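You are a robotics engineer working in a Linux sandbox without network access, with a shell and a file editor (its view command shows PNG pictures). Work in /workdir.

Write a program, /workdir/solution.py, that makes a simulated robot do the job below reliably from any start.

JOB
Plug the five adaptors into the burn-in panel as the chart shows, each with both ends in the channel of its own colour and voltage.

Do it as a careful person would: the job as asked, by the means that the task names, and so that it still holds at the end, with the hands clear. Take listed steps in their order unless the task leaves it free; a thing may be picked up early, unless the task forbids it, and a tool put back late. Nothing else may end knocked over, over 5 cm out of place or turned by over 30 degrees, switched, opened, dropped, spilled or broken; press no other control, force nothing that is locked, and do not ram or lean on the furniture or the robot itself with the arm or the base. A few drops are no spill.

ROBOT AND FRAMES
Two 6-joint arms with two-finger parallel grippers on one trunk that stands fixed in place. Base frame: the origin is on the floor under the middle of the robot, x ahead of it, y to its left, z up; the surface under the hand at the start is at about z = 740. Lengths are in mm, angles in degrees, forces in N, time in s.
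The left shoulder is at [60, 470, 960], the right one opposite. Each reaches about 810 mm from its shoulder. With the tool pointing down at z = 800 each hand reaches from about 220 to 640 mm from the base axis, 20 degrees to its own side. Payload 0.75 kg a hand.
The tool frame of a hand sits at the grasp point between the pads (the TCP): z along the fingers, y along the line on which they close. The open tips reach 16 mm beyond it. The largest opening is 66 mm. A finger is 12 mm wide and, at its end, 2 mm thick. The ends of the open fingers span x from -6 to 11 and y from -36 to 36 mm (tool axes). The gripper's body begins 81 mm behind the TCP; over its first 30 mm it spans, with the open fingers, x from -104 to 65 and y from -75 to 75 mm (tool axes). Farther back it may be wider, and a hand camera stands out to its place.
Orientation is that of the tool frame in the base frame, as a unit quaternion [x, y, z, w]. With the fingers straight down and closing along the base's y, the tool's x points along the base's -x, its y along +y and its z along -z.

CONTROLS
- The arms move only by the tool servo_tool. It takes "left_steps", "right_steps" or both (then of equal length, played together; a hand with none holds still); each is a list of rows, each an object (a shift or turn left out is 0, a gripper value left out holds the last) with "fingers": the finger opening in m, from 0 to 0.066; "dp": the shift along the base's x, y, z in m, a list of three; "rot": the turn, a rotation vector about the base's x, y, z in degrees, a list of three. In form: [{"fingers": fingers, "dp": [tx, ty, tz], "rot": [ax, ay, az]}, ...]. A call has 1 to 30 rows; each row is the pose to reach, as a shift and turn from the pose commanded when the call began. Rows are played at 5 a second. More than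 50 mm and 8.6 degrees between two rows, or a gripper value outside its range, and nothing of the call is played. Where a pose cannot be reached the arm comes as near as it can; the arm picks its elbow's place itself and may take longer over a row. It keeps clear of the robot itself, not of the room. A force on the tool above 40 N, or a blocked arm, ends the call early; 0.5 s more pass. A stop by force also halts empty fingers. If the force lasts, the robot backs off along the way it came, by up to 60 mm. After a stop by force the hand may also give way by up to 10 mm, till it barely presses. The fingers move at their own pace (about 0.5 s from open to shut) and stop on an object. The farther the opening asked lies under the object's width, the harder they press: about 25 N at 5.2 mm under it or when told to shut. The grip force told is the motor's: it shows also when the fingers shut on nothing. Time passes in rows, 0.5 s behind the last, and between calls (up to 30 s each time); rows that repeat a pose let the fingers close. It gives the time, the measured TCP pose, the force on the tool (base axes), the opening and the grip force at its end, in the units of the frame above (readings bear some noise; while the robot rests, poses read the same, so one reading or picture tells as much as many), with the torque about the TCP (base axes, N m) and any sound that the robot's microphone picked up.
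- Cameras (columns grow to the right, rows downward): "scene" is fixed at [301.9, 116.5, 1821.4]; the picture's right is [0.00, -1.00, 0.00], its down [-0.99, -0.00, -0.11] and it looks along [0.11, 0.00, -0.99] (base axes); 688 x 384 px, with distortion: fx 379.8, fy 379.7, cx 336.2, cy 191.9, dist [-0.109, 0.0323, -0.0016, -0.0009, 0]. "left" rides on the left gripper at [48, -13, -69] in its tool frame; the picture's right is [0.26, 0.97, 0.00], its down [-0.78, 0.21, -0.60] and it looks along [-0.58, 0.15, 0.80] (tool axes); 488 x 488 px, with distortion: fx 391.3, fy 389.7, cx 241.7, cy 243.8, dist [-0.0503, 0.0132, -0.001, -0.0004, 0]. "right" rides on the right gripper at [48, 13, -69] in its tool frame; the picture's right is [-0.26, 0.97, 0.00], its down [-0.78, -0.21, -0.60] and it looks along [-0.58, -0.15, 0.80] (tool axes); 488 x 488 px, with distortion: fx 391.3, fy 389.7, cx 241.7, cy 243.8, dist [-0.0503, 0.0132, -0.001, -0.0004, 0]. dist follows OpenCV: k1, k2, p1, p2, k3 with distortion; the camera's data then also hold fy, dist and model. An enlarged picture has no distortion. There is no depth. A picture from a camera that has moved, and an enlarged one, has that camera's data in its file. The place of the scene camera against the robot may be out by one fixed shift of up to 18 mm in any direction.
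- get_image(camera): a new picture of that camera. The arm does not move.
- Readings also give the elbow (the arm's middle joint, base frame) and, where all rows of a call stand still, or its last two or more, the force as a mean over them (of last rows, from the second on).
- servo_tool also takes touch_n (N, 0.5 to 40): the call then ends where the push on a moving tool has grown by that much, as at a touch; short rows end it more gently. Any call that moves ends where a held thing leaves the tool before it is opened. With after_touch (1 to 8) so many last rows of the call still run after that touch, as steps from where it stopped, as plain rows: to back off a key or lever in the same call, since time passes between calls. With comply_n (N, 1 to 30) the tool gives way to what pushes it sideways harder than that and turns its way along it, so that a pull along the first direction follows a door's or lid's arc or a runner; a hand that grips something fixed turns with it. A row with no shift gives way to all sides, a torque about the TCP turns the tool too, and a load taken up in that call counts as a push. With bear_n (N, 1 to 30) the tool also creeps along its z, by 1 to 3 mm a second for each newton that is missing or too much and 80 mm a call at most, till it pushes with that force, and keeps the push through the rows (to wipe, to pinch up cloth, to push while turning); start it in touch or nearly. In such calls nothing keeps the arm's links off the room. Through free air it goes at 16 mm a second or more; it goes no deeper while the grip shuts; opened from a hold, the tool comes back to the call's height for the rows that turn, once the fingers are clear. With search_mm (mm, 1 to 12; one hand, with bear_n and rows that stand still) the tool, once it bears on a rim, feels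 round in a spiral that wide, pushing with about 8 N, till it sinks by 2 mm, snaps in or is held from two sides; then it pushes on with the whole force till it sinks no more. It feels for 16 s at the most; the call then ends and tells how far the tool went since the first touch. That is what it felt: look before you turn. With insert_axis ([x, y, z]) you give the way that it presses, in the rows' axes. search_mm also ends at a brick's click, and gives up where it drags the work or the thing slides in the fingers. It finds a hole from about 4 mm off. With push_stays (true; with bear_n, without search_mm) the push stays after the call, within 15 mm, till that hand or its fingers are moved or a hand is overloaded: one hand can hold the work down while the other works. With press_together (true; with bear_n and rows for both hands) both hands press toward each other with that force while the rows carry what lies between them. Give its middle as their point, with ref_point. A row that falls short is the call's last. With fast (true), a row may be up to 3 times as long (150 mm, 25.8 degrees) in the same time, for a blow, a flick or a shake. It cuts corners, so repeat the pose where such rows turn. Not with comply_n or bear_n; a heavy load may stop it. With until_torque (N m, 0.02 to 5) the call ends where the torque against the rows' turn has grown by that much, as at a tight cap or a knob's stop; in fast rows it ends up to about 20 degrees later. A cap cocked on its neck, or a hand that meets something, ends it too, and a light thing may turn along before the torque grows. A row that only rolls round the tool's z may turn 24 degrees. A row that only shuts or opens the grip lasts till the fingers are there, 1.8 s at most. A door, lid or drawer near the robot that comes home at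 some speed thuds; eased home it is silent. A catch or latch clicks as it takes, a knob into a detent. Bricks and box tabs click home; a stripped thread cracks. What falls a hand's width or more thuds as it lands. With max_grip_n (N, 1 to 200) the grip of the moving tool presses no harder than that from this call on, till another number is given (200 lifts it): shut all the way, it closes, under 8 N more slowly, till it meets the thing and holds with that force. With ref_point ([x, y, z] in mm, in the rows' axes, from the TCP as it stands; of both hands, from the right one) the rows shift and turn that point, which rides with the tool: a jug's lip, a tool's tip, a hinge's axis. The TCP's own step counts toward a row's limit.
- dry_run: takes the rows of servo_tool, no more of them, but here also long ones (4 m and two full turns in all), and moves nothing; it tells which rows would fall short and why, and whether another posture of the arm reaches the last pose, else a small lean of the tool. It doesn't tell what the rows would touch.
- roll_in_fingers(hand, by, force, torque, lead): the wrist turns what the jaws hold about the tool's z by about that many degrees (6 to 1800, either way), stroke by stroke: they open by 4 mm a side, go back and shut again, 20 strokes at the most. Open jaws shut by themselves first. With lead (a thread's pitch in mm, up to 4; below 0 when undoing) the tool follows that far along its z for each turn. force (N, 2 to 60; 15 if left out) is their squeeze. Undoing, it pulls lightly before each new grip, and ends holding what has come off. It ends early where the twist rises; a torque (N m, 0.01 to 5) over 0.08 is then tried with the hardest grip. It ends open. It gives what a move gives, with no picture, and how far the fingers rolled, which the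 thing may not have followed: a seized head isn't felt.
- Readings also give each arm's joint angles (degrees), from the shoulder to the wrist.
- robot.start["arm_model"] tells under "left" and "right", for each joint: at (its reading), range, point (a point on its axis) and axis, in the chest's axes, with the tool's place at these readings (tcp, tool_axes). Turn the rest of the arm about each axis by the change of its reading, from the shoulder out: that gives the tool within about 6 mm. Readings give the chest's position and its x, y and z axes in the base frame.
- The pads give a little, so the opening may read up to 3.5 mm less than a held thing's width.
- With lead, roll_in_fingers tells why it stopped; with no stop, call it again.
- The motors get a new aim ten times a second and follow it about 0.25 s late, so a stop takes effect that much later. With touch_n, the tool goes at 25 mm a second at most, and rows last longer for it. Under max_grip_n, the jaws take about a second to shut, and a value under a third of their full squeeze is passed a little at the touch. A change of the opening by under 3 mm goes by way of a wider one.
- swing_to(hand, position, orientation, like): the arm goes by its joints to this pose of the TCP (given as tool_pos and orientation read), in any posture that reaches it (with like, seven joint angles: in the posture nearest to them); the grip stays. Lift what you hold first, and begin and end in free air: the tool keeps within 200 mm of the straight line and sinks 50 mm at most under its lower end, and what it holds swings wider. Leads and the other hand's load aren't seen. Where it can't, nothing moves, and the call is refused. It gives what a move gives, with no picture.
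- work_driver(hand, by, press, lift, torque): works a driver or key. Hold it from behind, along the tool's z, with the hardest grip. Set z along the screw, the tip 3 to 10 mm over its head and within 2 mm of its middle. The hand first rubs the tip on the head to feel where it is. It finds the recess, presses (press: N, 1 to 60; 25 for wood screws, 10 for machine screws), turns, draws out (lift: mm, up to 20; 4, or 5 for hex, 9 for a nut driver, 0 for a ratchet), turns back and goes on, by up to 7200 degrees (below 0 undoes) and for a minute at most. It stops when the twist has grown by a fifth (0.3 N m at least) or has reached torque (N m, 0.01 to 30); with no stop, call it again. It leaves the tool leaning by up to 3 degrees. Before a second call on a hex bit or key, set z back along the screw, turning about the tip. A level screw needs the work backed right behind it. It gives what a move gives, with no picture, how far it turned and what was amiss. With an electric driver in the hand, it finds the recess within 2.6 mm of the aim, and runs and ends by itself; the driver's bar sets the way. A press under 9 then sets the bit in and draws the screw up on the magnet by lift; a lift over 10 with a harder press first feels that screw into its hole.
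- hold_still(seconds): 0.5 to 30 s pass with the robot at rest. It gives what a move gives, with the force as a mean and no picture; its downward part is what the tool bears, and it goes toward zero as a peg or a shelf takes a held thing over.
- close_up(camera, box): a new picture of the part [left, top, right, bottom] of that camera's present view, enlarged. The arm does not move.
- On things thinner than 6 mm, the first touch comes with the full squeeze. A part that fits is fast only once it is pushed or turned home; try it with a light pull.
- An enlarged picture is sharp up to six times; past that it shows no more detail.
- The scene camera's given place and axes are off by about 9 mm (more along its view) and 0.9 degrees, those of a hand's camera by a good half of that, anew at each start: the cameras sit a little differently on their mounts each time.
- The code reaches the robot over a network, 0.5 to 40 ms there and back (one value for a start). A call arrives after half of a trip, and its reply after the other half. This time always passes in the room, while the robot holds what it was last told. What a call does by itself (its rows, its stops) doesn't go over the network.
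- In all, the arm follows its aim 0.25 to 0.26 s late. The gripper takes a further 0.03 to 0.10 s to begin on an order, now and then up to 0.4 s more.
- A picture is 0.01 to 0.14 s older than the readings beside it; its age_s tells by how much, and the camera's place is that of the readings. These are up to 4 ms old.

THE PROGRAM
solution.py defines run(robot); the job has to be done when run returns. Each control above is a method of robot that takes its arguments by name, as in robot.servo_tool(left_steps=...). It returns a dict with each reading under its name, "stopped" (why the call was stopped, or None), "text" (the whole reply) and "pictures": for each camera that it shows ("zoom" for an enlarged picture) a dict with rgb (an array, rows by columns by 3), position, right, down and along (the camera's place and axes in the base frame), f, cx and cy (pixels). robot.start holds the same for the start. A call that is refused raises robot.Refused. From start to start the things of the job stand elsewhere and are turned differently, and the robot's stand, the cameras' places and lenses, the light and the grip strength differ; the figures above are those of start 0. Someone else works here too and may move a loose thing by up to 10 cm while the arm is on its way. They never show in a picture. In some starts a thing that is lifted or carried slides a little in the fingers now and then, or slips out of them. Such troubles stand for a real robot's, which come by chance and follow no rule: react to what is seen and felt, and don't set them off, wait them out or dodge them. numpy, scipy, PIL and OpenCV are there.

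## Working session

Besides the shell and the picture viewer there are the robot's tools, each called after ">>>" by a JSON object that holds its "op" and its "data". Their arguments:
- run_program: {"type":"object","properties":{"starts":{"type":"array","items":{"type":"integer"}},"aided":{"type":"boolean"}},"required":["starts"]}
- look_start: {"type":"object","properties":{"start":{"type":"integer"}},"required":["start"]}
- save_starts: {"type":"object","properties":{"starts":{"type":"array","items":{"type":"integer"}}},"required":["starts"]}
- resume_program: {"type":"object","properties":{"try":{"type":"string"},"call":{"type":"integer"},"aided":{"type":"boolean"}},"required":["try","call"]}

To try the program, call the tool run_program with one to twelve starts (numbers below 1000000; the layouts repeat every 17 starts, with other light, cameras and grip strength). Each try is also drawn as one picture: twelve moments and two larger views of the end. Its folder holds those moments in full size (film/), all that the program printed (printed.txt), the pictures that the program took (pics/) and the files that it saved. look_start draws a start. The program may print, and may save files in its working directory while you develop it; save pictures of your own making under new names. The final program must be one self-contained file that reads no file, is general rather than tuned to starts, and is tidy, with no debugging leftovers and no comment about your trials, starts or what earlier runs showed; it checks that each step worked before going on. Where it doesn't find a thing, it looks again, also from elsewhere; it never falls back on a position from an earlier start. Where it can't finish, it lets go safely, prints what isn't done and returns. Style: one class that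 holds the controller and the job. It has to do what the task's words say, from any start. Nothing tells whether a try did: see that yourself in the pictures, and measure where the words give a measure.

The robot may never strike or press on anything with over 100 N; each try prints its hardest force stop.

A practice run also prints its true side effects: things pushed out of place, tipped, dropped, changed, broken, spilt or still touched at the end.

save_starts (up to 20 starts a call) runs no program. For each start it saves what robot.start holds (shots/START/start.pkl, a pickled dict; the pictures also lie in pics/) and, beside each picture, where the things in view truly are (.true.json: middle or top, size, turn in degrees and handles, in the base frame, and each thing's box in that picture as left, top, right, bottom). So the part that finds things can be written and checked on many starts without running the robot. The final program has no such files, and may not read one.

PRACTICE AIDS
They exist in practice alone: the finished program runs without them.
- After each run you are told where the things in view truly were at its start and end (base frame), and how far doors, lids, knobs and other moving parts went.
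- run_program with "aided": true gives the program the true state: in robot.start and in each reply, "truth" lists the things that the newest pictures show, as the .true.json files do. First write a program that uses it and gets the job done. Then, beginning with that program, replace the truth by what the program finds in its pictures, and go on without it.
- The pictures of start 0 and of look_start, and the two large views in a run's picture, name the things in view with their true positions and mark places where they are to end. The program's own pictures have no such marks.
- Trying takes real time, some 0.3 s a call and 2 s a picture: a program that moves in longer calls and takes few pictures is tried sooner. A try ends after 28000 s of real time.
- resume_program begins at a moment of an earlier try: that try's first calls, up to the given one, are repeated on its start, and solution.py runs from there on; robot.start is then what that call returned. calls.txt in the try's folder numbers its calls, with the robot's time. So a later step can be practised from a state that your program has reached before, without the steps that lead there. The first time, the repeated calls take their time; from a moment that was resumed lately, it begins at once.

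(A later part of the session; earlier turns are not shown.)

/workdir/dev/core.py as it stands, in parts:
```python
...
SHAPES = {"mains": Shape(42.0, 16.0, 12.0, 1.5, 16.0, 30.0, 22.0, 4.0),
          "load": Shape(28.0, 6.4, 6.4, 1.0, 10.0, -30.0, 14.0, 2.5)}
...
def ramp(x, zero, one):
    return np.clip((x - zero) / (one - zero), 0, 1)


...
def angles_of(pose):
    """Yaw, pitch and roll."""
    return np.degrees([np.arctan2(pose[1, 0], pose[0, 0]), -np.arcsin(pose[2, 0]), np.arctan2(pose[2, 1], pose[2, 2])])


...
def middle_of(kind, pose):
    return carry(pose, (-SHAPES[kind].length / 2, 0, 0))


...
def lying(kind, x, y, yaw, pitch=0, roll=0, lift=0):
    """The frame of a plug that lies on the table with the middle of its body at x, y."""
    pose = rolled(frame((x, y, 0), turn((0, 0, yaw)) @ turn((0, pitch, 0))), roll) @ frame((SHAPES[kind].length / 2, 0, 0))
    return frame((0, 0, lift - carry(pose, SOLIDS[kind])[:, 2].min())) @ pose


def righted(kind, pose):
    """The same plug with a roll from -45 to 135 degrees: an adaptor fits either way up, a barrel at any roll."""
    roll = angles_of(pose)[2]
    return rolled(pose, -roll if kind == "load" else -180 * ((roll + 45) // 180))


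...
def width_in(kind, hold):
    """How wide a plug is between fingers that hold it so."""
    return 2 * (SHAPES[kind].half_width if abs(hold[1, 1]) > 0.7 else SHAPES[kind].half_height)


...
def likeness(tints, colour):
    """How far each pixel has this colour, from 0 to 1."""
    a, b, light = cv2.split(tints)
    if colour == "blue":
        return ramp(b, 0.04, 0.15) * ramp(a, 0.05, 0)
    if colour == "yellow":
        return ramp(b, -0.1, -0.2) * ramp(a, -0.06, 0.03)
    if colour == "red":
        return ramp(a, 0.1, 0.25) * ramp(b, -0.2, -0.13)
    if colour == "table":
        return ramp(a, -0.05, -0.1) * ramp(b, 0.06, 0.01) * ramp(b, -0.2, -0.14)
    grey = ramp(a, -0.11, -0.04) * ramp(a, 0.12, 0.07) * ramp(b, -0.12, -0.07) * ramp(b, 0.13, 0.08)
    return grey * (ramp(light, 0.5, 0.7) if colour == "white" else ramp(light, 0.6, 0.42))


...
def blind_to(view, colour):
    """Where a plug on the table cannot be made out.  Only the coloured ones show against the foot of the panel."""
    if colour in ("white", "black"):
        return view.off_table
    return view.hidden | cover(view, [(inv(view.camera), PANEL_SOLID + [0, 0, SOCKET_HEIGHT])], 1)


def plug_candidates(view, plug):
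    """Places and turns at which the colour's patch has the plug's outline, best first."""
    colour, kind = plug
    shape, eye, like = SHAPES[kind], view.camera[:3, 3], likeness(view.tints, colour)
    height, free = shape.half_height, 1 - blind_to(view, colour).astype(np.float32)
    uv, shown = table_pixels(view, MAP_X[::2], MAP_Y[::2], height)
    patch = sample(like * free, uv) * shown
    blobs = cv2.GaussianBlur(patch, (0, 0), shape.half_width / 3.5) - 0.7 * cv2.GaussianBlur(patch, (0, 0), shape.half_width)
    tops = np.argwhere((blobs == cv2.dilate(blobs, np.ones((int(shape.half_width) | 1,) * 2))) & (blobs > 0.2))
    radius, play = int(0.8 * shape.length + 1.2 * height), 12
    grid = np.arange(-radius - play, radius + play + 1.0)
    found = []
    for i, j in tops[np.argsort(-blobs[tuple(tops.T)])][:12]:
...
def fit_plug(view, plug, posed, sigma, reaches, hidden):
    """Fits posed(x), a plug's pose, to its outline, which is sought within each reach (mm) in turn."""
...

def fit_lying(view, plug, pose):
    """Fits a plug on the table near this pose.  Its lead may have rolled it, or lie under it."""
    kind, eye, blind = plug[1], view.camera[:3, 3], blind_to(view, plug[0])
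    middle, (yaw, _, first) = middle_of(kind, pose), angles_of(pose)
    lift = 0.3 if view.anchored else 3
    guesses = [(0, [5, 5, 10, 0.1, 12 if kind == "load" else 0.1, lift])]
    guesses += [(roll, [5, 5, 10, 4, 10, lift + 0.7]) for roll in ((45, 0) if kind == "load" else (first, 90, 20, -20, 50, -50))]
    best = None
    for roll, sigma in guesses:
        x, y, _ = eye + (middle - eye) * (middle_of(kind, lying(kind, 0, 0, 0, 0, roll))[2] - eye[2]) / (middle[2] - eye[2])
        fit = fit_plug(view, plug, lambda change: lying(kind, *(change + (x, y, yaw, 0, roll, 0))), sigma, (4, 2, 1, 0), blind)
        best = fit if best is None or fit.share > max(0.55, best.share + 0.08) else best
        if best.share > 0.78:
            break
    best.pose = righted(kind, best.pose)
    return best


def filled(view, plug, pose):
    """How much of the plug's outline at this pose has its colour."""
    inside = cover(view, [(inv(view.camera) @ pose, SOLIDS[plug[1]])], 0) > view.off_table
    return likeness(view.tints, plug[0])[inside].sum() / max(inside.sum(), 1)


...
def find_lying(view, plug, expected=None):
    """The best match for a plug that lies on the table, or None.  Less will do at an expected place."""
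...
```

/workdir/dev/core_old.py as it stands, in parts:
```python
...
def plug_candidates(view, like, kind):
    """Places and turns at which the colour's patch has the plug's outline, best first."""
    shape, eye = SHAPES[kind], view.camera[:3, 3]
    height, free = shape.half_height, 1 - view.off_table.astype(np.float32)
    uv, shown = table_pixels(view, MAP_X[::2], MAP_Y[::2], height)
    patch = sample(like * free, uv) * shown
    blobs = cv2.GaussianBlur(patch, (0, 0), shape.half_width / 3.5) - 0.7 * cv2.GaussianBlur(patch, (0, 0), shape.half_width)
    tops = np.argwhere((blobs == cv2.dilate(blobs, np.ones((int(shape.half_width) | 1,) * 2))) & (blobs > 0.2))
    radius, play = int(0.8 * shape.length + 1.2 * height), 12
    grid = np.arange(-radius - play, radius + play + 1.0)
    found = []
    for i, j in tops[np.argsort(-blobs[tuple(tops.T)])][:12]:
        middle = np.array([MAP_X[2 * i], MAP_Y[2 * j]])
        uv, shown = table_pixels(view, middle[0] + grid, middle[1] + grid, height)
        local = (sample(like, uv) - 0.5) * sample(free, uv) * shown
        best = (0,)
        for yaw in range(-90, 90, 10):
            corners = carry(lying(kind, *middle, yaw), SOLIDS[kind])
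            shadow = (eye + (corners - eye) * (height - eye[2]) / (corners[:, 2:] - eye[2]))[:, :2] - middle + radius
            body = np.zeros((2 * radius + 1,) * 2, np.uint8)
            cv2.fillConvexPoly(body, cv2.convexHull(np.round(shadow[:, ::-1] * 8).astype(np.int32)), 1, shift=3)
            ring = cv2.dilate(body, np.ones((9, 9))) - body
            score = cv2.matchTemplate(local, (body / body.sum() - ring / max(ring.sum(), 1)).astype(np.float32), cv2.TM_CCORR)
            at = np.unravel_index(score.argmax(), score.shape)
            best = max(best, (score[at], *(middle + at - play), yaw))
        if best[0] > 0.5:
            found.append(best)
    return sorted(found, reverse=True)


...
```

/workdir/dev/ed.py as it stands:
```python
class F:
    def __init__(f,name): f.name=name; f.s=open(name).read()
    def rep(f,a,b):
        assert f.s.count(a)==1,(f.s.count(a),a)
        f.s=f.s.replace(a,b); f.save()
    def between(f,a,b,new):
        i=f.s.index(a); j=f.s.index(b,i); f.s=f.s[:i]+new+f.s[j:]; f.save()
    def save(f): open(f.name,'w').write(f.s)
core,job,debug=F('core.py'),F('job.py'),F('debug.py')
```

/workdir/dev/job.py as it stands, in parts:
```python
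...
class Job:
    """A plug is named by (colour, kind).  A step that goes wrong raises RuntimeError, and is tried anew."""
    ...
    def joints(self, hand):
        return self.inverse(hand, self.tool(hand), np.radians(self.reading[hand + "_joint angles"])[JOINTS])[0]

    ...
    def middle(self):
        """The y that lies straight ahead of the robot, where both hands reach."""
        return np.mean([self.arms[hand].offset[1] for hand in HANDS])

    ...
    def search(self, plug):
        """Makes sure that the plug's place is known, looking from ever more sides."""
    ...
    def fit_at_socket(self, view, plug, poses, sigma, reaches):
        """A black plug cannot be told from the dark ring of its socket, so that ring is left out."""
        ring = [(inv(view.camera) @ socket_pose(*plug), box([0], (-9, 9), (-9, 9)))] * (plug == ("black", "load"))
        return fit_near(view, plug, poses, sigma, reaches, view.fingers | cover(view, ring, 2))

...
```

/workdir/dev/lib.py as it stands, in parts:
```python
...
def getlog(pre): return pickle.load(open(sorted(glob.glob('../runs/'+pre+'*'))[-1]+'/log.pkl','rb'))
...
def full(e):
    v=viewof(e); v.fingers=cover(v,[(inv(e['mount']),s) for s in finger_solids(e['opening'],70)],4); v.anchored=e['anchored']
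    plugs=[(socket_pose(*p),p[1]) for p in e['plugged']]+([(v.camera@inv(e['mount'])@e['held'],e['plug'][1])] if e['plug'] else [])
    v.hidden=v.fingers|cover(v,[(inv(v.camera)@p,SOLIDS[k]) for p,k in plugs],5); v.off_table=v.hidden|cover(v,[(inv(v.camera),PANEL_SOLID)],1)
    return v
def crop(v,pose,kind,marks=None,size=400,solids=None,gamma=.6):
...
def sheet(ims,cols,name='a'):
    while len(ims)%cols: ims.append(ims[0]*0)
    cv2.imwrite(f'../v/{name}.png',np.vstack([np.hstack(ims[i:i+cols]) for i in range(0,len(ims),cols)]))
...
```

```bash
cd /workdir/dev; cp core.py core_old.py; cat > e40.py <<'E'
from ed import *
core.rep('''    return grey * (ramp(light, 0.5, 0.7) if colour == "white" else ramp(light, 0.6, 0.42))
''','''    return grey * ramp(light, *{"white": (0.5, 0.7), "black": (0.6, 0.42), "black in glare": (0.9, 0.7)}[colour])
''')
core.rep('''    shape, eye, like = SHAPES[kind], view.camera[:3, 3], likeness(view.tints, colour)
    height,''','''    shape, eye = SHAPES[kind], view.camera[:3, 3]
    like = likeness(view.tints, "black in glare" if plug == ("black", "mains") else colour)
    height,''')
core.between('def fit_lying','def filled','''def fit_lying(view, plug, pose):
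    """Fits a plug on the table near this pose.  Its lead may have rolled it, and it may lie on a lead or a barrel."""
    kind, eye, blind = plug[1], view.camera[:3, 3], blind_to(view, plug[0])
    middle, (yaw, _, first) = middle_of(kind, pose), angles_of(pose)
    doubt = 0.3 if view.anchored else 3
    guesses = [(0, 0, [5, 5, 10, 0.1, 12 if kind == "load" else 0.1, doubt])]
    guesses += [(roll, 0, [5, 5, 10, 4, 10, doubt + 0.7]) for roll in ((45, 0) if kind == "load" else (first, 90, 20, -20, 50, -50))]
    guesses += [(0, 8, [5, 5, 10, 15, 15, 4])] * (kind == "mains")
    best = None
    for roll, lift, sigma in guesses:
        x, y, _ = eye + (middle - eye) * (middle_of(kind, lying(kind, 0, 0, 0, 0, roll, lift))[2] - eye[2]) / (middle[2] - eye[2])
        fit = fit_plug(view, plug, lambda change: lying(kind, *(change + (x, y, yaw, 0, roll, lift))), sigma, (4, 2, 1, 0), blind)
        best = fit if best is None or fit.share > max(0.55, best.share + 0.08) else best
        if best.share > 0.78:
            break
    best.pose = righted(kind, best.pose)
    return best


''')
E
python e40.py; cat > t20.py <<'E'
exec(open('lib.py').read())
L=getlog('037_start2013'); plug=('black','mains'); ims=[]
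for i in (101,103,113,119,124,129,134,145,150,159,160,161):
    v=full(L[i]); c=plug_candidates(v,plug)[:3]
    print(i,[np.round(x,2).tolist() for x in c])
    for score,x,y,yaw in c[:1]:
        pose=lying('mains',x,y,yaw); kind='mains'; eye=v.camera[:3,3]; blind=blind_to(v,'black'); middle=middle_of(kind,pose)
        for roll,lift,sigma in [(0,0,[5,5,10,.1,.1,.3])]+[(r,0,[5,5,10,4,10,1]) for r in (0,90,20,-20,50,-50)]+[(0,8,[5,5,10,15,15,4])]:
            X,Y,_=eye+(middle-eye)*(middle_of(kind,lying(kind,0,0,0,0,roll,lift))[2]-eye[2])/(middle[2]-eye[2])
            f=fit_plug(v,plug,lambda ch:lying(kind,*(ch+(X,Y,yaw,0,roll,lift))),sigma,(4,2,1,0),blind)
            print('   ',roll,lift,f.count,round(f.share,2),middle_of(kind,f.pose),angles_of(f.pose))
        f=fit_lying(v,plug,pose); ims.append(crop(v,f.pose,kind,size=260))
        f=find_lying(v,plug); print('  =>',f and round(f.score,2))
sheet(ims,6)
E
python t20.py
```

```text
101 [[0.72, -131.0, -108.0, 70.0]]
    0 0 25 0.53 [-132.5  -109.11   11.99] [73.92 -0.    0.  ]
    0 0 18 0.38 [-129.96 -108.18   12.26] [64.91 -1.32 -0.25]
    90 0 33 0.73 [-131.85 -107.46   17.81] [76.   -3.05 82.16]
    20 0 23 0.48 [-133.57 -109.49   13.56] [74.91 -0.45  7.94]
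    -20 0 24 0.51 [-132.5  -109.03   13.  ] [73.88  0.7  -4.78]
    50 0 31 0.69 [-131.18 -109.13   18.16] [74.34  0.1  50.51]
    -50 0 18 0.37 [-134.94 -107.87   18.36] [ 74.82  -0.83 -48.03]
    0 8 19 0.39 [-131.53 -107.74   21.71] [74.15 -0.36 -4.89]
  => 1.95
103 [[0.73, -132.0, -109.0, 70.0]]
    0 0 29 0.59 [-132.57 -109.29   11.99] [74.1  0.  -0. ]
    0 0 28 0.57 [-132.54 -109.28   11.95] [74.    0.22 -0.27]
    90 0 30 0.65 [-132.58 -110.72   17.41] [75.33 -1.4  82.64]
    20 0 26 0.53 [-133.42 -109.43   13.37] [74.58  0.16  7.25]
    -20 0 39 0.81 [-132.63 -109.54   13.8 ] [ 74.17   0.01 -10.85]
    50 0 32 0.7 [-131.85 -110.19   18.76] [75.84 -1.61 50.47]
    -50 0 21 0.42 [-136.07 -110.07   18.54] [ 73.79   1.12 -50.91]
    0 8 25 0.5 [-134.9  -109.88   17.34] [75.68 -3.22 -2.46]
  => 2.05
113 [[0.77, -180.0, -183.0, 20.0]]
    0 0 43 0.75 [-179.88 -183.06   11.96] [18.57 -0.   -0.01]
    0 0 41 0.72 [-179.94 -183.08   12.54] [18.02  0.5  -1.89]
    90 0 25 0.45 [-180.76 -183.92   17.57] [18.69 -2.64 95.92]
    20 0 42 0.74 [-179.84 -183.06   12.18] [18.27  0.06 -1.12]
    -20 0 43 0.75 [-181.   -183.71   15.94] [ 19.05  -4.53 -15.84]
    50 0 35 0.61 [-180.82 -182.91   19.74] [19.45 -4.64 52.94]
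    -50 0 29 0.49 [-181.48 -181.06   18.38] [ 17.53  -0.36 -54.42]
    0 8 46 0.79 [-183.53 -182.17   22.13] [ 20.69 -11.1   -5.61]
  => 2.03
119 []
124 [[0.76, -180.0, -183.0, 20.0]]
    0 0 27 0.68 [-178.7  -182.69   11.98] [18.75 -0.   -0.  ]
    0 0 27 0.68 [-178.73 -182.7    12.01] [18.91 -0.72  0.01]
    90 0 18 0.46 [-181.59 -184.88   16.73] [18.42 -0.16 95.19]
    20 0 32 0.8 [-178.96 -182.49   12.45] [19.56 -0.54  2.47]
    -20 0 29 0.71 [-180.66 -183.18   16.76] [ 20.23  -5.57 -17.27]
    50 0 26 0.65 [-181.06 -182.77   19.87] [20.62 -4.7  51.44]
    -50 0 26 0.63 [-181.7  -181.32   18.92] [ 18.23  -1.94 -55.81]
    0 8 30 0.73 [-184.09 -182.25   24.37] [ 22.33 -13.22  -6.35]
  => 2.06
129 [[0.8, -174.0, -181.0, 20.0]]
    0 0 41 0.89 [-174.41 -182.04   11.94] [19.99 -0.   -0.01]
    0 0 32 0.7 [-173.59 -181.34   12.94] [19.61 -0.89 -3.42]
    90 0 27 0.6 [-175.91 -180.86   18.24] [ 19.54  -1.27 105.43]
    20 0 30 0.65 [-177.05 -180.57   15.92] [17.92 -0.87 21.16]
    -20 0 37 0.8 [-174.83 -182.15   15.38] [ 18.46  -0.35 -18.44]
    50 0 30 0.67 [-177.03 -182.09   19.15] [19.14 -2.29 51.2 ]
    -50 0 26 0.55 [-175.72 -180.17   17.84] [ 15.65   0.48 -43.1 ]
    0 8 35 0.74 [-177.2  -181.29   20.78] [ 19.24  -0.78 -10.05]
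  => 2.19
134 [[0.78, -180.0, -183.0, 20.0]]
    0 0 42 0.74 [-179.22 -182.75   11.97] [18.36 -0.   -0.  ]
    0 0 45 0.79 [-179.53 -182.72   12.61] [18.88 -2.6  -0.16]
    90 0 26 0.46 [-181.29 -183.49   17.07] [ 17.9   -0.37 101.79]
    20 0 45 0.79 [-179.47 -182.71   12.46] [18.83 -2.21  0.13]
    -20 0 41 0.71 [-180.94 -183.53   15.86] [ 18.84  -2.14 -15.94]
    50 0 35 0.61 [-182.1  -183.61   18.65] [18.58 -1.12 53.68]
    -50 0 28 0.47 [-181.5  -180.88   18.47] [ 17.95  -0.14 -47.89]
    0 8 41 0.69 [-183.21 -182.58   20.65] [20.39 -6.38 -6.02]
  => 2.02
145 [[0.77, -180.0, -183.0, 20.0]]
    0 0 25 0.62 [-179.01 -182.95   11.97] [19.01 -0.   -0.  ]
    0 0 25 0.62 [-179.49 -182.98   13.13] [19.32 -3.08 -2.08]
    90 0 18 0.46 [-181.49 -184.31   17.19] [18.49 -0.81 98.05]
    20 0 24 0.59 [-179.8  -181.41   15.2 ] [19.   -1.06 15.88]
    -20 0 26 0.63 [-180.75 -183.48   16.49] [ 19.43  -5.24 -15.79]
    50 0 26 0.63 [-181.36 -183.01   20.13] [20.   -5.57 52.59]
    -50 0 26 0.62 [-181.11 -181.12   18.42] [ 18.01   0.08 -52.4 ]
    0 8 30 0.73 [-183.2  -182.23   22.81] [ 21.59 -11.79  -5.31]
  => 2.0
150 [[0.8, -174.0, -181.0, 20.0]]
    0 0 36 0.8 [-174.43 -182.04   11.93] [19.91 -0.   -0.01]
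    0 0 33 0.73 [-174.33 -181.64   13.12] [19.52 -0.77 -4.76]
    90 0 17 0.39 [-175.99 -182.3    17.31] [18.78 -1.46 96.9 ]
    20 0 27 0.59 [-176.44 -180.44   15.4 ] [18.83 -2.46 13.95]
    -20 0 34 0.74 [-175.44 -182.45   15.4 ] [ 18.08  -0.62 -17.87]
    50 0 33 0.73 [-179.27 -182.85   19.28] [19.33 -3.34 50.94]
    -50 0 21 0.45 [-177.68 -180.08   18.15] [ 17.5    0.02 -47.15]
    0 8 28 0.61 [-177.69 -181.71   21.11] [ 18.84   1.86 -12.04]
  => 2.1
159 [[0.65, -166.0, -177.0, -80.0]]
    0 0 39 0.45 [-166.37 -179.36   12.  ] [-69.48   0.02   0.  ]
    0 0 14 0.16 [-165.14 -176.68   12.07] [-80.17   0.39   0.46]
    90 0 25 0.29 [-171.8  -176.27   16.46] [-71.8   -1.72  89.94]
    20 0 10 0.12 [-168.16 -179.17   15.23] [-77.15  -0.97  16.99]
    -20 0 26 0.32 [-170.81 -176.38   16.81] [-75.52  -5.73 -14.38]
    50 0 33 0.38 [-172.45 -174.55   19.04] [-72.66  -3.12  41.01]
    -50 0 23 0.21 [-168.52 -173.22   19.4 ] [-73.63  -2.62 -52.98]
    0 8 1 0.01 [-171.12 -180.1    20.79] [-76.85   2.56   1.05]
  => None
160 [[0.66, -171.0, -183.0, 20.0]]
    0 0 48 0.64 [-172.06 -182.21   12.  ] [13.69 -0.01 -0.01]
    0 0 55 0.73 [-174.13 -182.41   13.54] [14.06 -1.08 -7.67]
    90 0 40 0.53 [-176.58 -182.26   16.82] [13.64 -0.15 96.7 ]
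    20 0 59 0.78 [-175.39 -182.13   14.4 ] [15.38 -3.72 -6.22]
    -20 0 59 0.79 [-175.4  -182.2    14.49] [14.95 -3.18 -7.18]
    50 0 47 0.61 [-178.05 -183.32   20.08] [16.51 -5.8  48.63]
    -50 0 43 0.54 [-173.   -181.1    17.42] [ 13.47  -0.05 -34.33]
    0 8 51 0.66 [-180.13 -181.46   18.83] [17.19 -6.09 -4.44]
  => None
161 [[0.5, -169.0, -172.0, -70.0]]
    0 0 44 0.72 [-170.77 -172.23   12.  ] [-68.86   0.     0.  ]
    0 0 44 0.71 [-171.57 -172.35   12.81] [-68.47   0.62   3.08]
    90 0 41 0.64 [-173.93 -172.39   16.92] [-68.31   0.68  95.26]
    20 0 44 0.69 [-173.61 -172.6    15.38] [-66.98   2.27  14.24]
    -20 0 42 0.69 [-172.01 -172.58   14.36] [-69.6   -0.73 -10.68]
    50 0 38 0.59 [-175.43 -173.55   18.93] [-70.12  -1.78  53.59]
    -50 0 38 0.6 [-170.81 -172.04   18.52] [-70.42  -2.02 -38.7 ]
    0 8 43 0.66 [-176.62 -173.37   19.83] [-68.84   2.2    0.13]
  => None
```

View /workdir/v/a.png

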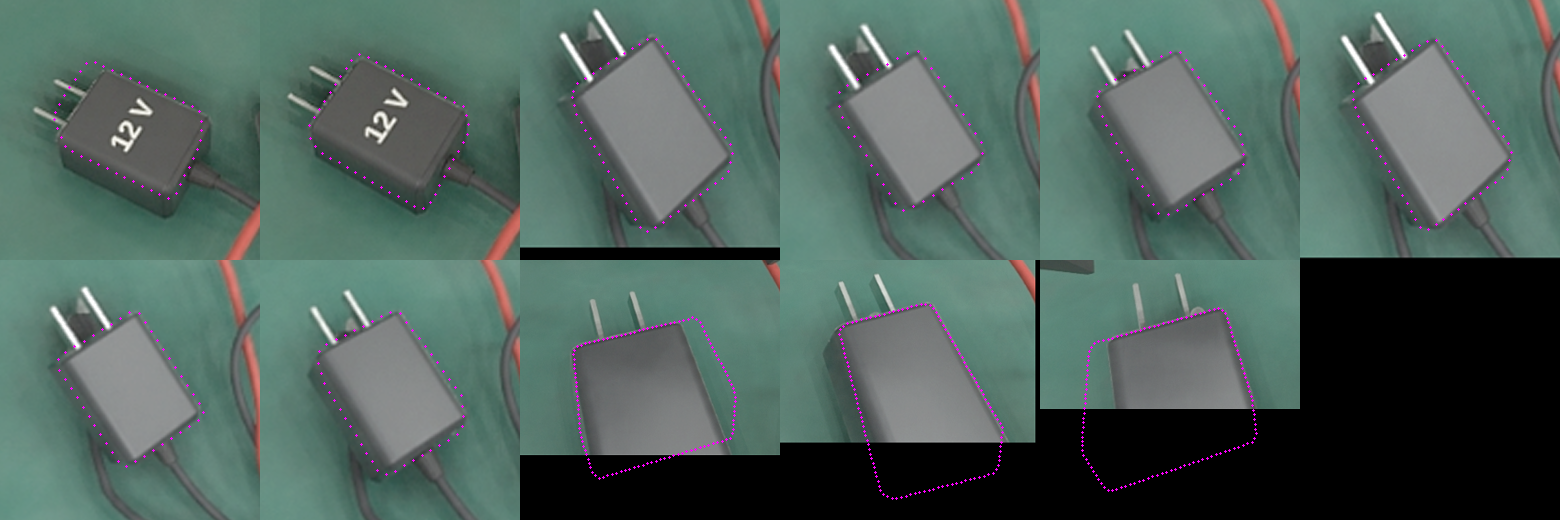

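```bash
cd /workdir/dev; cat > t23.py <<'E'
exec(open('core.py').read()); exec(open('job.py').read())
import pickle,glob,sys
np.set_printoptions(suppress=True,precision=2,linewidth=220)
class R: pass
def load(d):
    start,rec=pickle.load(open(d+'/rec.pkl','rb')); r=R(); r.start=start; return Job(r),rec
j,rec=load('../runs/037_start2017')
prev=None
for hand,rows,_,rd,tag in rec:
    j.reading.update(rd); q=np.degrees(j.joints('right'))
    if hand=='right' and 561<rd['time']<580:
        print('%.0f'%rd['time'],tag[:8],len(rows),np.array(rows[-1].get('dp',[0]*3))*1000,np.array(rows[-1].get('rot',[0]*3)),'moved',np.array(rd['right_tool_pos'])-p0,q-prev)
    prev=q; p0=np.array(rd['right_tool_pos'])
print(q)
E
python t23.py; ls; grep -c . ../runs/037_start2017/trace.txt
```

```text
562 find_way 1 [-0.06 -1.2  -2.27] [ 0.12  1.12 -0.02] moved [-1.7 -0.3 -4.2] [-0.2   1.33 -2.16  1.17  1.67 -0.9 ]
563 find_way 1 [ 2.09  0.37 15.37] [ 0.63 -0.95 -0.06] moved [-0.4 -2.3 -1.7] [-0.05 -0.94  2.23 -0.31 -1.2   0.02]
564 find_way 1 [ -1.65  -0.3  -13.51] [-0.49  0.9  -0.2 ] moved [-0.2  1.2  0.8] [ 0.02  0.59 -1.38  0.29  0.87  0.08]
565 find_way 2 [ 4.91  4.03 22.24] [ 1.41 -1.72  0.25] moved [1.8 0.4 4.1] [-0.03  0.21 -1.13 -0.2   0.67 -0.21]
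566 find_way 1 [ -0.25  -1.94 -16.3 ] [-0.72  1.1   0.03] moved [1.6 2.  1.6] [-0.01  0.3  -0.85  0.05 -0.05 -0.09]
566 find_way 1 [ 3.17 -0.68 -1.27] [-0.11  0.06 -0.02] moved [ 2.6 -1.2  0.6] [-0.25  0.23 -0.55  0.03  0.11 -0.09]
567 find_way 1 [ 4.   -2.09 -0.69] [ 0.08 -0.36 -0.16] moved [ 4.4  2.5 -1.4] [-0.28  1.74 -3.2   0.51  0.55 -0.76]
568 find_way 2 [ 7.95 -4.51  0.41] [-0.13 -0.58 -0.14] moved [ 2.3 -0.4 -1.6] [-0.1   2.31 -4.33 -0.12  2.19 -1.14]
569 press_ho 4 [10.67 -5.7  22.48] [ 1.78 -2.39 -0.91] moved [0.1 0.7 4.5] [ 0.   -4.46  8.3  -0.28 -5.31  0.74]
571 press_ho 4 [-15.66  16.37 -12.86] [-0.05  1.04  2.61] moved [ 0.1 -1.3  0. ] [-0.08  0.61 -1.29  0.09  1.17 -0.01]
572 draw_out 5 [-32.61  11.58   3.74] [-1.82  3.35  0.01] moved [-25.8   9.    0.6] [ 2.15 -0.71  0.82  0.74  3.13  0.92]
573 find_way 2 [ 22.   -14.96   1.71] [ 0.63 -2.01 -1.43] moved [ 16.8 -10.4  -0.7] [-1.54  0.52 -0.66 -0.84 -0.95 -0.26]
574 find_way 1 [-6.94  3.82 -4.42] [-0.02  0.18  0.47] moved [-3.9 -2.4 -9.5] [ 0.11 -1.56  4.9  -0.17 -2.93  1.14]
575 find_way 1 [  3.42  -6.06 -12.63] [-0.76  1.   -0.74] moved [1.9 3.  5.5] [ 0.09  0.96 -2.92 -0.    1.55 -0.18]
575 find_way 1 [ 1.11  0.52 14.24] [ 0.68 -0.59  0.06] moved [-1.7 -1.8 -3.4] [-0.02 -0.51  1.61  0.05 -0.69  0.1 ]
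576 find_way 1 [  2.25  -1.   -13.58] [-0.69  0.59 -0.07] moved [ 6.5  2.9 10.1] [-0.23  1.13 -4.04 -0.02  1.61 -0.28]
577 find_way 1 [ 3.75 -1.4  -2.91] [-0.38  0.28  0.27] moved [ 2.3 -2.7 -8.5] [-0.45  3.71 -6.04  0.68  3.35 -1.46]
578 find_way 1 [ 5.59 -2.22  2.31] [-0.13 -0.58 -0.16] moved [3.5 3.5 5.3] [ 0.01  0.23 -1.29 -0.15 -0.35 -0.77]
580 press_ho 4 [18.51 -7.55 24.75] [ 1.25 -2.63 -1.12] moved [3.5 0.6 6.5] [-0.05  1.3  -3.67 -0.42  1.64 -1.28]
[ 31.76  -0.04 109.9   -2.45  70.51  30.48]
an1.py
an10.py
an11.py
an12.py
an13.py
an14.py
an15.py
an16.py
an17.py
an18.py
an19.py
an2.py
an3.py
an4.py
an5.py
an6.py
an7.py
an8.py
an9.py
ba.py
ba2.py
base.py
bias.py
col.py
core.py
core_old.py
core_v1.py
core_v2.py
core_v3.py
core_v4.py
core_v5.py
core_v6.py
core_v7.py
core_v8.py
core_v9.py
ctl.py
debug.py
det.py
dims.py
e.py
e1.py
e2.py
e3.py
e4.py
e40.py
e5.py
e6.py
e7.py
ed.py
exp1.py
exp1b.py
exp1c.py
exp2.py
fing.py
fing0.py
job.py
job_v1.py
job_v2.py
job_v3.py
job_v4.py
job_v5.py
job_v6.py
job_v7.py
job_v8.py
job_v9.py
kin.py
lib.py
lint.py
ls.py
offl.py
p1.py
p10.py
p11.py
p2.py
p3.py
p4.py
p5.py
p6.py
p7.py
p8.py
p9.py
plot.py
q.py
reach.py
rect0.py
sheet.py
t1.py
t10.py
t11.py
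t12.py
t13.py
t14.py
t15.py
t16.out
t16.pkl
t16.py
t17.py
t2.py
t20.py
t21.py
t22.py
t23.py
t3.py
t4.py
t5.py
t6.out
t6.py
t6b.out
t7.py
t9.py
tr.sh
vis.py
x_drop.py
x_elbow.py
x_loops.py
x_tug.py
x_wind.py
796
```

```bash
cd /workdir/dev; cat > t24.py <<'E'
import glob,re,numpy as np
# per run: how many find_way_in calls per insert, and the scatter at the push=0 step
for d in sorted(glob.glob('../runs/031_*')+glob.glob('../runs/037_*')+glob.glob('../runs/029_*')+glob.glob('../runs/028_*')):
    try: t=open(d+'/trace.txt').read()
    except: continue
    out=[]
    for m in re.split(r'\n\s*\d+\s+insert ',t)[1:]:
        body=re.split(r'confirm|recover',m)[0]
        out.append(m[0]+str(body.count('find_way_in ->')))
    print(d[8:],' '.join(out))
E
python t24.py
```

```text
028_start1009 r1 r1 l1 l1 l1 l1 l1 l2 l1 r1
028_start1017 r1 r1 l1 l1 l1 l1 l1 l1 l1 r1
028_start1023 r1 r1 l1 l2 l1 l1 l1 l1 l1 r1
028_start1024 r1 r3 l1 l1 l5 l1 l1 l1 l1 r1
028_start1027 r1 r1 l5 l1 l1 l1 l1 l10 l1 r1
028_start1030 r1 r2 l1 l1 l2 l1 l1 l1 l1 r1
028_start1041 r1 r1 l4 l1 l1 l1 l1 l1 l1 r1
028_start1045 r1 r1 l1 l1 l1 l1 l5 l1 l1 r1
028_start1052 r1 r0 r1 l1 l1 l3 l1 l1 l1 l0 l1 r1
028_start1064 r1 r1 l1 l1 l1 l1 l1 l1 l1 r1
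028_start1079 r1 r1 l1 l2 l1 l1 l1 l5 l1 r1
028_start56 r1 r1 l1 l1 l1 l2 l3 l1 l1 r1
029_start1000 r1 r2 l1 l0 l0 l1 l0 l2 l0 l0 l1 l1 l1 l0 l1 l1 r1
029_start1001 l1 l1 l1 l3 l1 r1 r0 r0 r0 r0 r0 r1 l1 l1 r1
029_start1002 r1 r1 l0 l1 l0 l1 l0 l0 l1 l0 l0 l1 l0 l1 l1 l1 r1
029_start1003 r1 r1 r0 r0 r0 r0 r1 l1 l1 l1 l1 l1 l1 l1 r1
029_start1004 l0 l1 l1 l1 l0 l0 l1 r1 r0 r0 r1 l1 l1 l1 r1
029_start1005 r1 r0 r1 l0 l1 l0 l0 l1 l1 l1 l1 l4 l1 r1
029_start1006 r0 r1 r0 r1 l1 l0 l0 l4 l1 l1 l1 l1 l1 r5
029_start1064 r0 r1 r1 l0 l0 l0 l0 l3 l1 l1 l1 l1 l1 l1 r1
031_start1010 r1 r1 l1 l1 l2 l1 l1 l1 l1 r1
031_start1014 r1 r1 l1 l1 l1 l1 l1 l1 l2 r1
031_start1018 r1 r1 l1 l1 l1 l1 l1 l1 l1 r1
031_start1069 r1 r1 l1 l2 l2 l1 l1 l1 l1 r1
031_start1074 r1 r1 l1 l1 l1 l1 l1 l7 l1 r1
031_start2000 r1 r1 l1 l1 l1 l1 l1 l1 l1 r1
031_start2001 r1 r2 l1 l1 l1 l1 l1 l1 l1 r1
031_start2002 r1 r1 l1 l1 l1 l1 l1 l1 l1 r1
031_start2003 r1 r1 l1 l1 l3 l1 l1 l1 l1 r1
031_start2004 r1 r2 l1 l1 l3 l1 l1 l1 l1 r1
031_start2005 r1 r1 l1 l2 l1 l1 l1 l1 l2 r1
031_start2006 r1 r1 l1 l1 l5 l1 l1 l1 l5 r2
037_start1010 r1 r1 l4 l1 l1 l1 l1 l5 l1 r1
037_start2007 r1 r1 l1 l1 l1 l1 l1 l10 l1 r1
037_start2008 r1 r1 l1 l1 l1 l1 l0 l1 l1 l1 r1
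037_start2009 r4 r1 l1 l3 l1 l1 l1 l1 l1 r5
037_start2010 r1 r1 l5 l1 l1 l1 l1 l5 l5 r1
037_start2011 r1 r1 l1 l2 l1 l1 l1 l1 l2 r1
037_start2012 r1 r1 l1 l1 l2 l1 l2 l1 l1 r1
037_start2013 r1 r1 l1 l1 l1 l1 l1 r1
037_start2014 r1 r1 l1 l1 l1 l1 l1 l1 l1 r1
037_start2015 r1 r1 l1 l1 l1 l1 l1 l1 l1 r4
037_start2016 r1 r1 l1 l1 l1 l1 l1 l1 l1 r1
037_start2017 r6 r1 l1 l1 l1 l1 l1 l1 l1 r14 r1
```

```bash
cd /workdir/dev; cat > t25.py <<'E'
import glob,re,pickle,numpy as np
rows=[]
for d in sorted(glob.glob('../runs/031_*')+glob.glob('../runs/037_*')+glob.glob('../runs/028_*')+glob.glob('../runs/027_*')+glob.glob('../runs/026_*')):
    try: t=open(d+'/trace.txt').read(); start,rec=pickle.load(open(d+'/rec.pkl','rb'))
    except: continue
    times=np.array([r[3]['time'] for r in rec]); last=None
    for m in re.finditer(r'pick_up (\w+) (\w+) (\w+) (-?\d+)\n((?:(?!pick_up|lay_down|recover).*\n)*?)\s*(\d+)\s+insert \w+\n((?:(?!confirm|recover).*\n)*)',t):
        hand,col,kind,tilt,_,t0,body=m.groups(); n=body.count('find_way_in ->')
        f=re.search(r'(\d+)\s+find_way_in ->',body)
        if not f: continue
        r=rec[np.abs(times-int(f.group(1))).argmin()][3]
        rows.append((r[hand+'_joint angles'][3],n,hand,col,kind,int(tilt),d[8:]))
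rows.sort()
for r in rows[:30]: print(r)
e=np.array([r[0] for r in rows]); n=np.array([r[1] for r in rows])
for a,b in ((0,45),(45,55),(55,65),(65,80),(80,100),(100,140)): m=(e>=a)&(e<b); print(a,b,m.sum(),(n[m]>1).mean().round(2),n[m].mean().round(2))
for c in 'white blue black yellow red'.split():
    for k in ('mains','load'):
        m=np.array([r[3]==c and r[4]==k for r in rows]); print(c,k,m.sum(),e[m].mean().round(),(n[m]>1).mean().round(2),n[m].mean().round(2),sorted(n[m])[-6:])
E
python t25.py 2>&1 | sed 's/np.int64//g'
```

```text
/workdir/dev/t25.py:16: RuntimeWarning: Mean of empty slice.
  for a,b in ((0,45),(45,55),(55,65),(65,80),(80,100),(100,140)): m=(e>=a)&(e<b); print(a,b,m.sum(),(n[m]>1).mean().round(2),n[m].mean().round(2))
numpy/_core/_methods.py:144: RuntimeWarning: invalid value encountered in scalar divide
  ret = ret.dtype.type(ret / rcount)
/workdir/dev/t25.py:19: RuntimeWarning: Mean of empty slice.
  m=np.array([r[3]==c and r[4]==k for r in rows]); print(c,k,m.sum(),e[m].mean().round(),(n[m]>1).mean().round(2),n[m].mean().round(2),sorted(n[m])[-6:])
(78.9, 10, 'right', 'yellow', 'load', 18, '031_start2000')
(78.9, 12, 'right', 'yellow', 'load', 21, '031_start2003')
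(79.0, 11, 'right', 'yellow', 'load', 18, '031_start1014')
(79.2, 29, 'right', 'yellow', 'load', 18, '037_start2017')
(79.3, 10, 'right', 'yellow', 'load', 21, '028_start1017')
(80.1, 11, 'right', 'yellow', 'load', 15, '028_start1009')
(80.3, 12, 'right', 'yellow', 'load', 15, '031_start2005')
(80.6, 16, 'right', 'yellow', 'load', 15, '028_start1024')
(80.7, 12, 'right', 'yellow', 'load', 24, '037_start2011')
(81.5, 13, 'right', 'yellow', 'load', 24, '028_start56')
(81.7, 12, 'right', 'yellow', 'load', 15, '037_start2012')
(81.8, 16, 'right', 'yellow', 'load', 15, '031_start1074')
(81.9, 13, 'right', 'yellow', 'load', 15, '028_start1041')
(82.0, 10, 'right', 'yellow', 'load', 27, '028_start1064')
(82.5, 10, 'right', 'yellow', 'load', 27, '037_start2016')
(82.5, 12, 'right', 'yellow', 'load', 27, '028_start1030')
(82.7, 19, 'right', 'yellow', 'load', 15, '037_start2009')
(82.8, 10, 'right', 'yellow', 'load', 27, '031_start2002')
(83.2, 11, 'right', 'yellow', 'load', 15, '028_start1023')
(83.9, 10, 'right', 'yellow', 'mains', 24, '031_start1018')
(84.0, 22, 'right', 'yellow', 'load', 15, '037_start2010')
(84.2, 13, 'right', 'yellow', 'mains', 24, '031_start2004')
(84.2, 19, 'right', 'yellow', 'load', 12, '037_start2007')
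(85.1, 11, 'right', 'yellow', 'load', 24, '031_start2001')
(85.4, 12, 'right', 'yellow', 'mains', 24, '031_start1069')
(85.6, 12, 'right', 'yellow', 'mains', 24, '028_start1052')
(117.1, 13, 'left', 'white', 'load', 18, '037_start2015')
(118.1, 11, 'left', 'black', 'mains', 15, '031_start1010')
(118.2, 17, 'left', 'black', 'mains', 18, '037_start1010')
(118.2, 19, 'left', 'blue', 'load', 18, '031_start2006')
0 45 0 nan nan
45 55 0 nan nan
55 65 0 nan nan
65 80 5 1.0 14.4
80 100 21 1.0 13.14
100 140 10 1.0 14.0
white mains 1 122.0 1.0 10.0 [(10)]
white load 1 117.0 1.0 13.0 [(13)]
blue mains 0 nan nan nan []
blue load 1 118.0 1.0 19.0 [(19)]
black mains 4 119.0 1.0 14.75 [(8), (11), (17), (23)]
black load 0 nan nan nan []
yellow mains 4 85.0 1.0 11.75 [(10), (12), (12), (13)]
yellow load 22 81.0 1.0 13.68 [(16), (16), (19), (19), (22), (29)]
red mains 3 121.0 1.0 13.0 [(10), (14), (15)]
red load 0 nan nan nan []
```

```bash
cd /workdir/dev; cat > t25.py <<'E'
import glob,re,pickle,numpy as np
rows=[]
for d in sorted(sum((glob.glob('../runs/%03d_*'%k) for k in (24,25,26,27,28,31,37)),[])):
    try: t=open(d+'/trace.txt').read(); start,rec=pickle.load(open(d+'/rec.pkl','rb'))
    except: continue
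    times=np.array([r[3]['time'] for r in rec]); cur=None
    for line in t.splitlines():
        w=line.split()
        if len(w)<2: continue
        if w[1]=='pick_up': pu=w[2:6]
        if w[1]=='insert': cur=[None,0,*pu,d[8:]]
        if cur and w[1]=='find_way_in':
            cur[1]+=1
            if cur[0] is None: cur[0]=rec[np.abs(times-int(w[0])).argmin()][3][cur[2]+'_joint angles'][3]
        if cur and w[1] in('confirm','recover'):
            if cur[1]: rows.append(tuple(cur))
            cur=None
rows.sort()
for r in rows[:30]: print(r)
e=np.array([r[0] for r in rows]); n=np.array([r[1] for r in rows])
for a,b in ((0,45),(45,55),(55,65),(65,80),(80,100),(100,140)): m=(e>=a)&(e<b); print(a,b,m.sum(),(n[m]>1).mean().round(2),n[m].mean().round(2))
for c in 'white blue black yellow red'.split():
    for k in ('mains','load'):
        m=np.array([r[3]==c and r[4]==k for r in rows]); print(c,k,m.sum(),e[m].mean().round(),(n[m]>1).mean().round(2),n[m].mean().round(2),sorted(n[m].tolist())[-8:])
E
python t25.py 2>&1
```

```text
(19.5, 14, 'right', 'yellow', 'load', '24', '037_start2017')
(28.7, 1, 'right', 'yellow', 'load', '24', '031_start2000')
(29.6, 1, 'right', 'yellow', 'load', '24', '031_start1014')
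(31.6, 1, 'right', 'yellow', 'load', '24', '031_start1074')
(34.5, 1, 'right', 'yellow', 'load', '24', '028_start1045')
(34.6, 1, 'right', 'yellow', 'load', '24', '028_start1041')
(34.7, 1, 'right', 'yellow', 'load', '24', '028_start1023')
(36.5, 1, 'right', 'yellow', 'load', '24', '028_start1017')
(37.1, 5, 'right', 'yellow', 'load', '24', '037_start2009')
(38.0, 1, 'right', 'yellow', 'load', '24', '028_start1024')
(38.1, 1, 'right', 'yellow', 'load', '24', '028_start1064')
(38.7, 1, 'right', 'yellow', 'load', '24', '031_start2005')
(38.9, 1, 'right', 'yellow', 'load', '24', '031_start2003')
(38.9, 1, 'right', 'yellow', 'load', '24', '037_start2014')
(39.0, 1, 'right', 'yellow', 'load', '24', '028_start1030')
(39.0, 1, 'right', 'yellow', 'load', '27', '037_start2017')
(39.5, 4, 'right', 'yellow', 'load', '24', '037_start2015')
(39.9, 1, 'right', 'yellow', 'load', '24', '037_start2010')
(40.8, 1, 'right', 'yellow', 'load', '24', '028_start1009')
(41.2, 1, 'right', 'yellow', 'load', '24', '037_start2011')
(41.5, 1, 'right', 'yellow', 'load', '24', '037_start2012')
(41.9, 1, 'right', 'yellow', 'load', '24', '037_start2016')
(42.7, 1, 'right', 'yellow', 'load', '24', '028_start1079')
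(42.8, 1, 'right', 'yellow', 'load', '24', '031_start2002')
(43.5, 1, 'right', 'yellow', 'load', '24', '028_start56')
(43.6, 1, 'right', 'yellow', 'load', '24', '031_start1018')
(44.2, 1, 'right', 'yellow', 'load', '24', '031_start2004')
(44.3, 1, 'right', 'yellow', 'load', '24', '031_start2001')
(44.4, 1, 'right', 'yellow', 'load', '24', '037_start2007')
(45.0, 1, 'left', 'yellow', 'mains', '18', '031_start1069')
0 45 29 0.1 1.69
45 55 32 0.16 1.34
55 65 12 0.08 1.08
65 80 76 0.16 1.62
80 100 128 0.09 1.23
100 140 82 0.15 1.26
white mains 36 112.0 0.25 1.5 [2, 2, 2, 3, 3, 3, 5, 5]
white load 36 107.0 0.03 1.03 [1, 1, 1, 1, 1, 1, 1, 2]
blue mains 36 98.0 0.17 1.19 [1, 1, 2, 2, 2, 2, 2, 3]
blue load 36 87.0 0.11 1.39 [1, 1, 1, 1, 4, 4, 5, 5]
black mains 35 86.0 0.09 1.2 [1, 1, 1, 1, 1, 2, 3, 5]
black load 35 72.0 0.2 2.06 [1, 2, 5, 5, 5, 7, 10, 10]
yellow mains 36 54.0 0.14 1.31 [1, 1, 1, 2, 2, 2, 5, 5]
yellow load 37 40.0 0.11 1.57 [1, 1, 1, 1, 2, 4, 5, 14]
red mains 36 73.0 0.11 1.14 [1, 1, 1, 1, 2, 2, 2, 3]
red load 36 82.0 0.06 1.22 [1, 1, 1, 1, 1, 1, 4, 6]
```

```bash
cd /workdir/dev; cat > t26.py <<'E'
exec(open('lib.py').read()); exec(open('job.py').read())
import collections
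R=collections.defaultdict(list)
for d in sorted(sum((glob.glob('../runs/%03d_*'%k) for k in (28,31,37)),[])):
    L=pickle.load(open(d+'/log.pkl','rb'))
    for i,e in enumerate(L):
        if e['tag']!='measure_hold': continue
        v=full(e); P=v.camera@inv(e['mount'])@e['held']
        if P[2,3]<40: continue
        kind=e['plug'][1]; askew=kind=='mains' and e['opening']>width_in(kind,e['held'])-.4
        sigma=[3,2,3,6,4,4] if askew else [3,.4,3,.5,4,.5]
        fits=[Job.fit_at_socket(None,v,e['plug'],[P],sigma,r) for r in ((1.5,1,.5,0),(7,5,3,2,1,.5,0))]
        f=fits[fits[1].count>fits[0].count+2]
        R[e['plug']].append((round(f.share,2),round(filled(v,e['plug'],f.pose),2),d[8:],i))
for p,r in R.items():
    r.sort(); print(p,len(r),np.percentile([x[0] for x in r],[0,5,25,50,75]),r[:5])
E
time python t26.py
```

```text
('red', 'load') 74 [0.74 0.82 0.85 0.87 0.88] [(0.74, np.float32(0.0), '031_start2005', 27), (0.76, np.float32(0.0), '031_start2005', 26), (0.79, np.float32(0.0), '037_start2013', 60), (0.81, np.float32(0.0), '037_start2009', 26), (0.82, np.float32(0.0), '037_start2012', 27)]
('red', 'mains') 76 [0.81 0.87 0.89 0.92 0.94] [(0.81, np.float32(0.0), '031_start1010', 72), (0.86, np.float32(0.0), '028_start1023', 38), (0.87, np.float32(0.0), '028_start1064', 37), (0.87, np.float32(0.0), '028_start1079', 55), (0.87, np.float32(0.0), '031_start2000', 42)]
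('blue', 'load') 76 [0.76 0.81 0.84 0.86 0.87] [(0.76, np.float32(0.0), '028_start1024', 52), (0.77, np.float32(0.0), '037_start2017', 58), (0.78, np.float32(0.0), '037_start2017', 57), (0.8, np.float32(0.0), '037_start2007', 51), (0.81, np.float32(0.0), '031_start2003', 51)]
('blue', 'mains') 72 [0.85 0.88 0.89 0.92 0.94] [(0.85, np.float32(0.0), '028_start1052', 88), (0.87, np.float32(0.0), '031_start2002', 59), (0.88, np.float32(0.0), '028_start1009', 56), (0.88, np.float32(0.0), '028_start1023', 57), (0.88, np.float32(0.0), '028_start1030', 56)]
('white', 'mains') 76 [0.54 0.58 0.61 0.66 0.72] [(0.54, np.float32(0.0), '037_start2010', 62), (0.54, np.float32(0.0), '037_start2013', 93), (0.57, np.float32(0.0), '037_start2007', 60), (0.58, np.float32(0.0), '028_start1009', 61), (0.58, np.float32(0.0), '028_start1027', 94)]
('white', 'load') 72 [0.45 0.46 0.48 0.55 0.63] [(0.45, np.float32(0.0), '028_start1024', 68), (0.45, np.float32(0.0), '028_start56', 69), (0.45, np.float32(0.0), '031_start1014', 70), (0.45, np.float32(0.0), '037_start2007', 65), (0.46, np.float32(0.0), '028_start1030', 65)]
('black', 'mains') 73 [0.74 0.82 0.86 0.89 0.92] [(0.74, np.float32(0.0), '037_start1010', 91), (0.8, np.float32(0.0), '028_start1009', 72), (0.81, np.float32(0.0), '031_start1014', 76), (0.81, np.float32(0.0), '031_start2002', 74), (0.82, np.float32(0.0), '028_start1017', 70)]
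('black', 'load') 86 [0.6  0.64 0.71 0.74 0.78] [(0.6, np.float32(0.0), '031_start1069', 101), (0.62, np.float32(0.0), '037_start2007', 76), (0.63, np.float32(0.0), '031_start2002', 80), (0.63, np.float32(0.0), '037_start2017', 88), (0.64, np.float32(0.0), '028_start1030', 81)]
('yellow', 'mains') 78 [0.83 0.85 0.88 0.91 0.93] [(0.83, np.float32(0.0), '031_start1014', 93), (0.84, np.float32(0.0), '028_start56', 90), (0.85, np.float32(0.0), '028_start1041', 86), (0.85, np.float32(0.0), '028_start1052', 131), (0.85, np.float32(0.0), '037_start2009', 92)]
('yellow', 'load') 80 [0.25 0.75 0.8  0.83 0.85] [(0.25, np.float32(0.0), '037_start2017', 107), (0.26, np.float32(0.0), '037_start2017', 106), (0.31, np.float32(0.0), '037_start2017', 105), (0.33, np.float32(0.0), '037_start2017', 104), (0.77, np.float32(0.0), '037_start2016', 96)]
real	1m41.702s
user	1m44.065s
sys	0m1.609s
```

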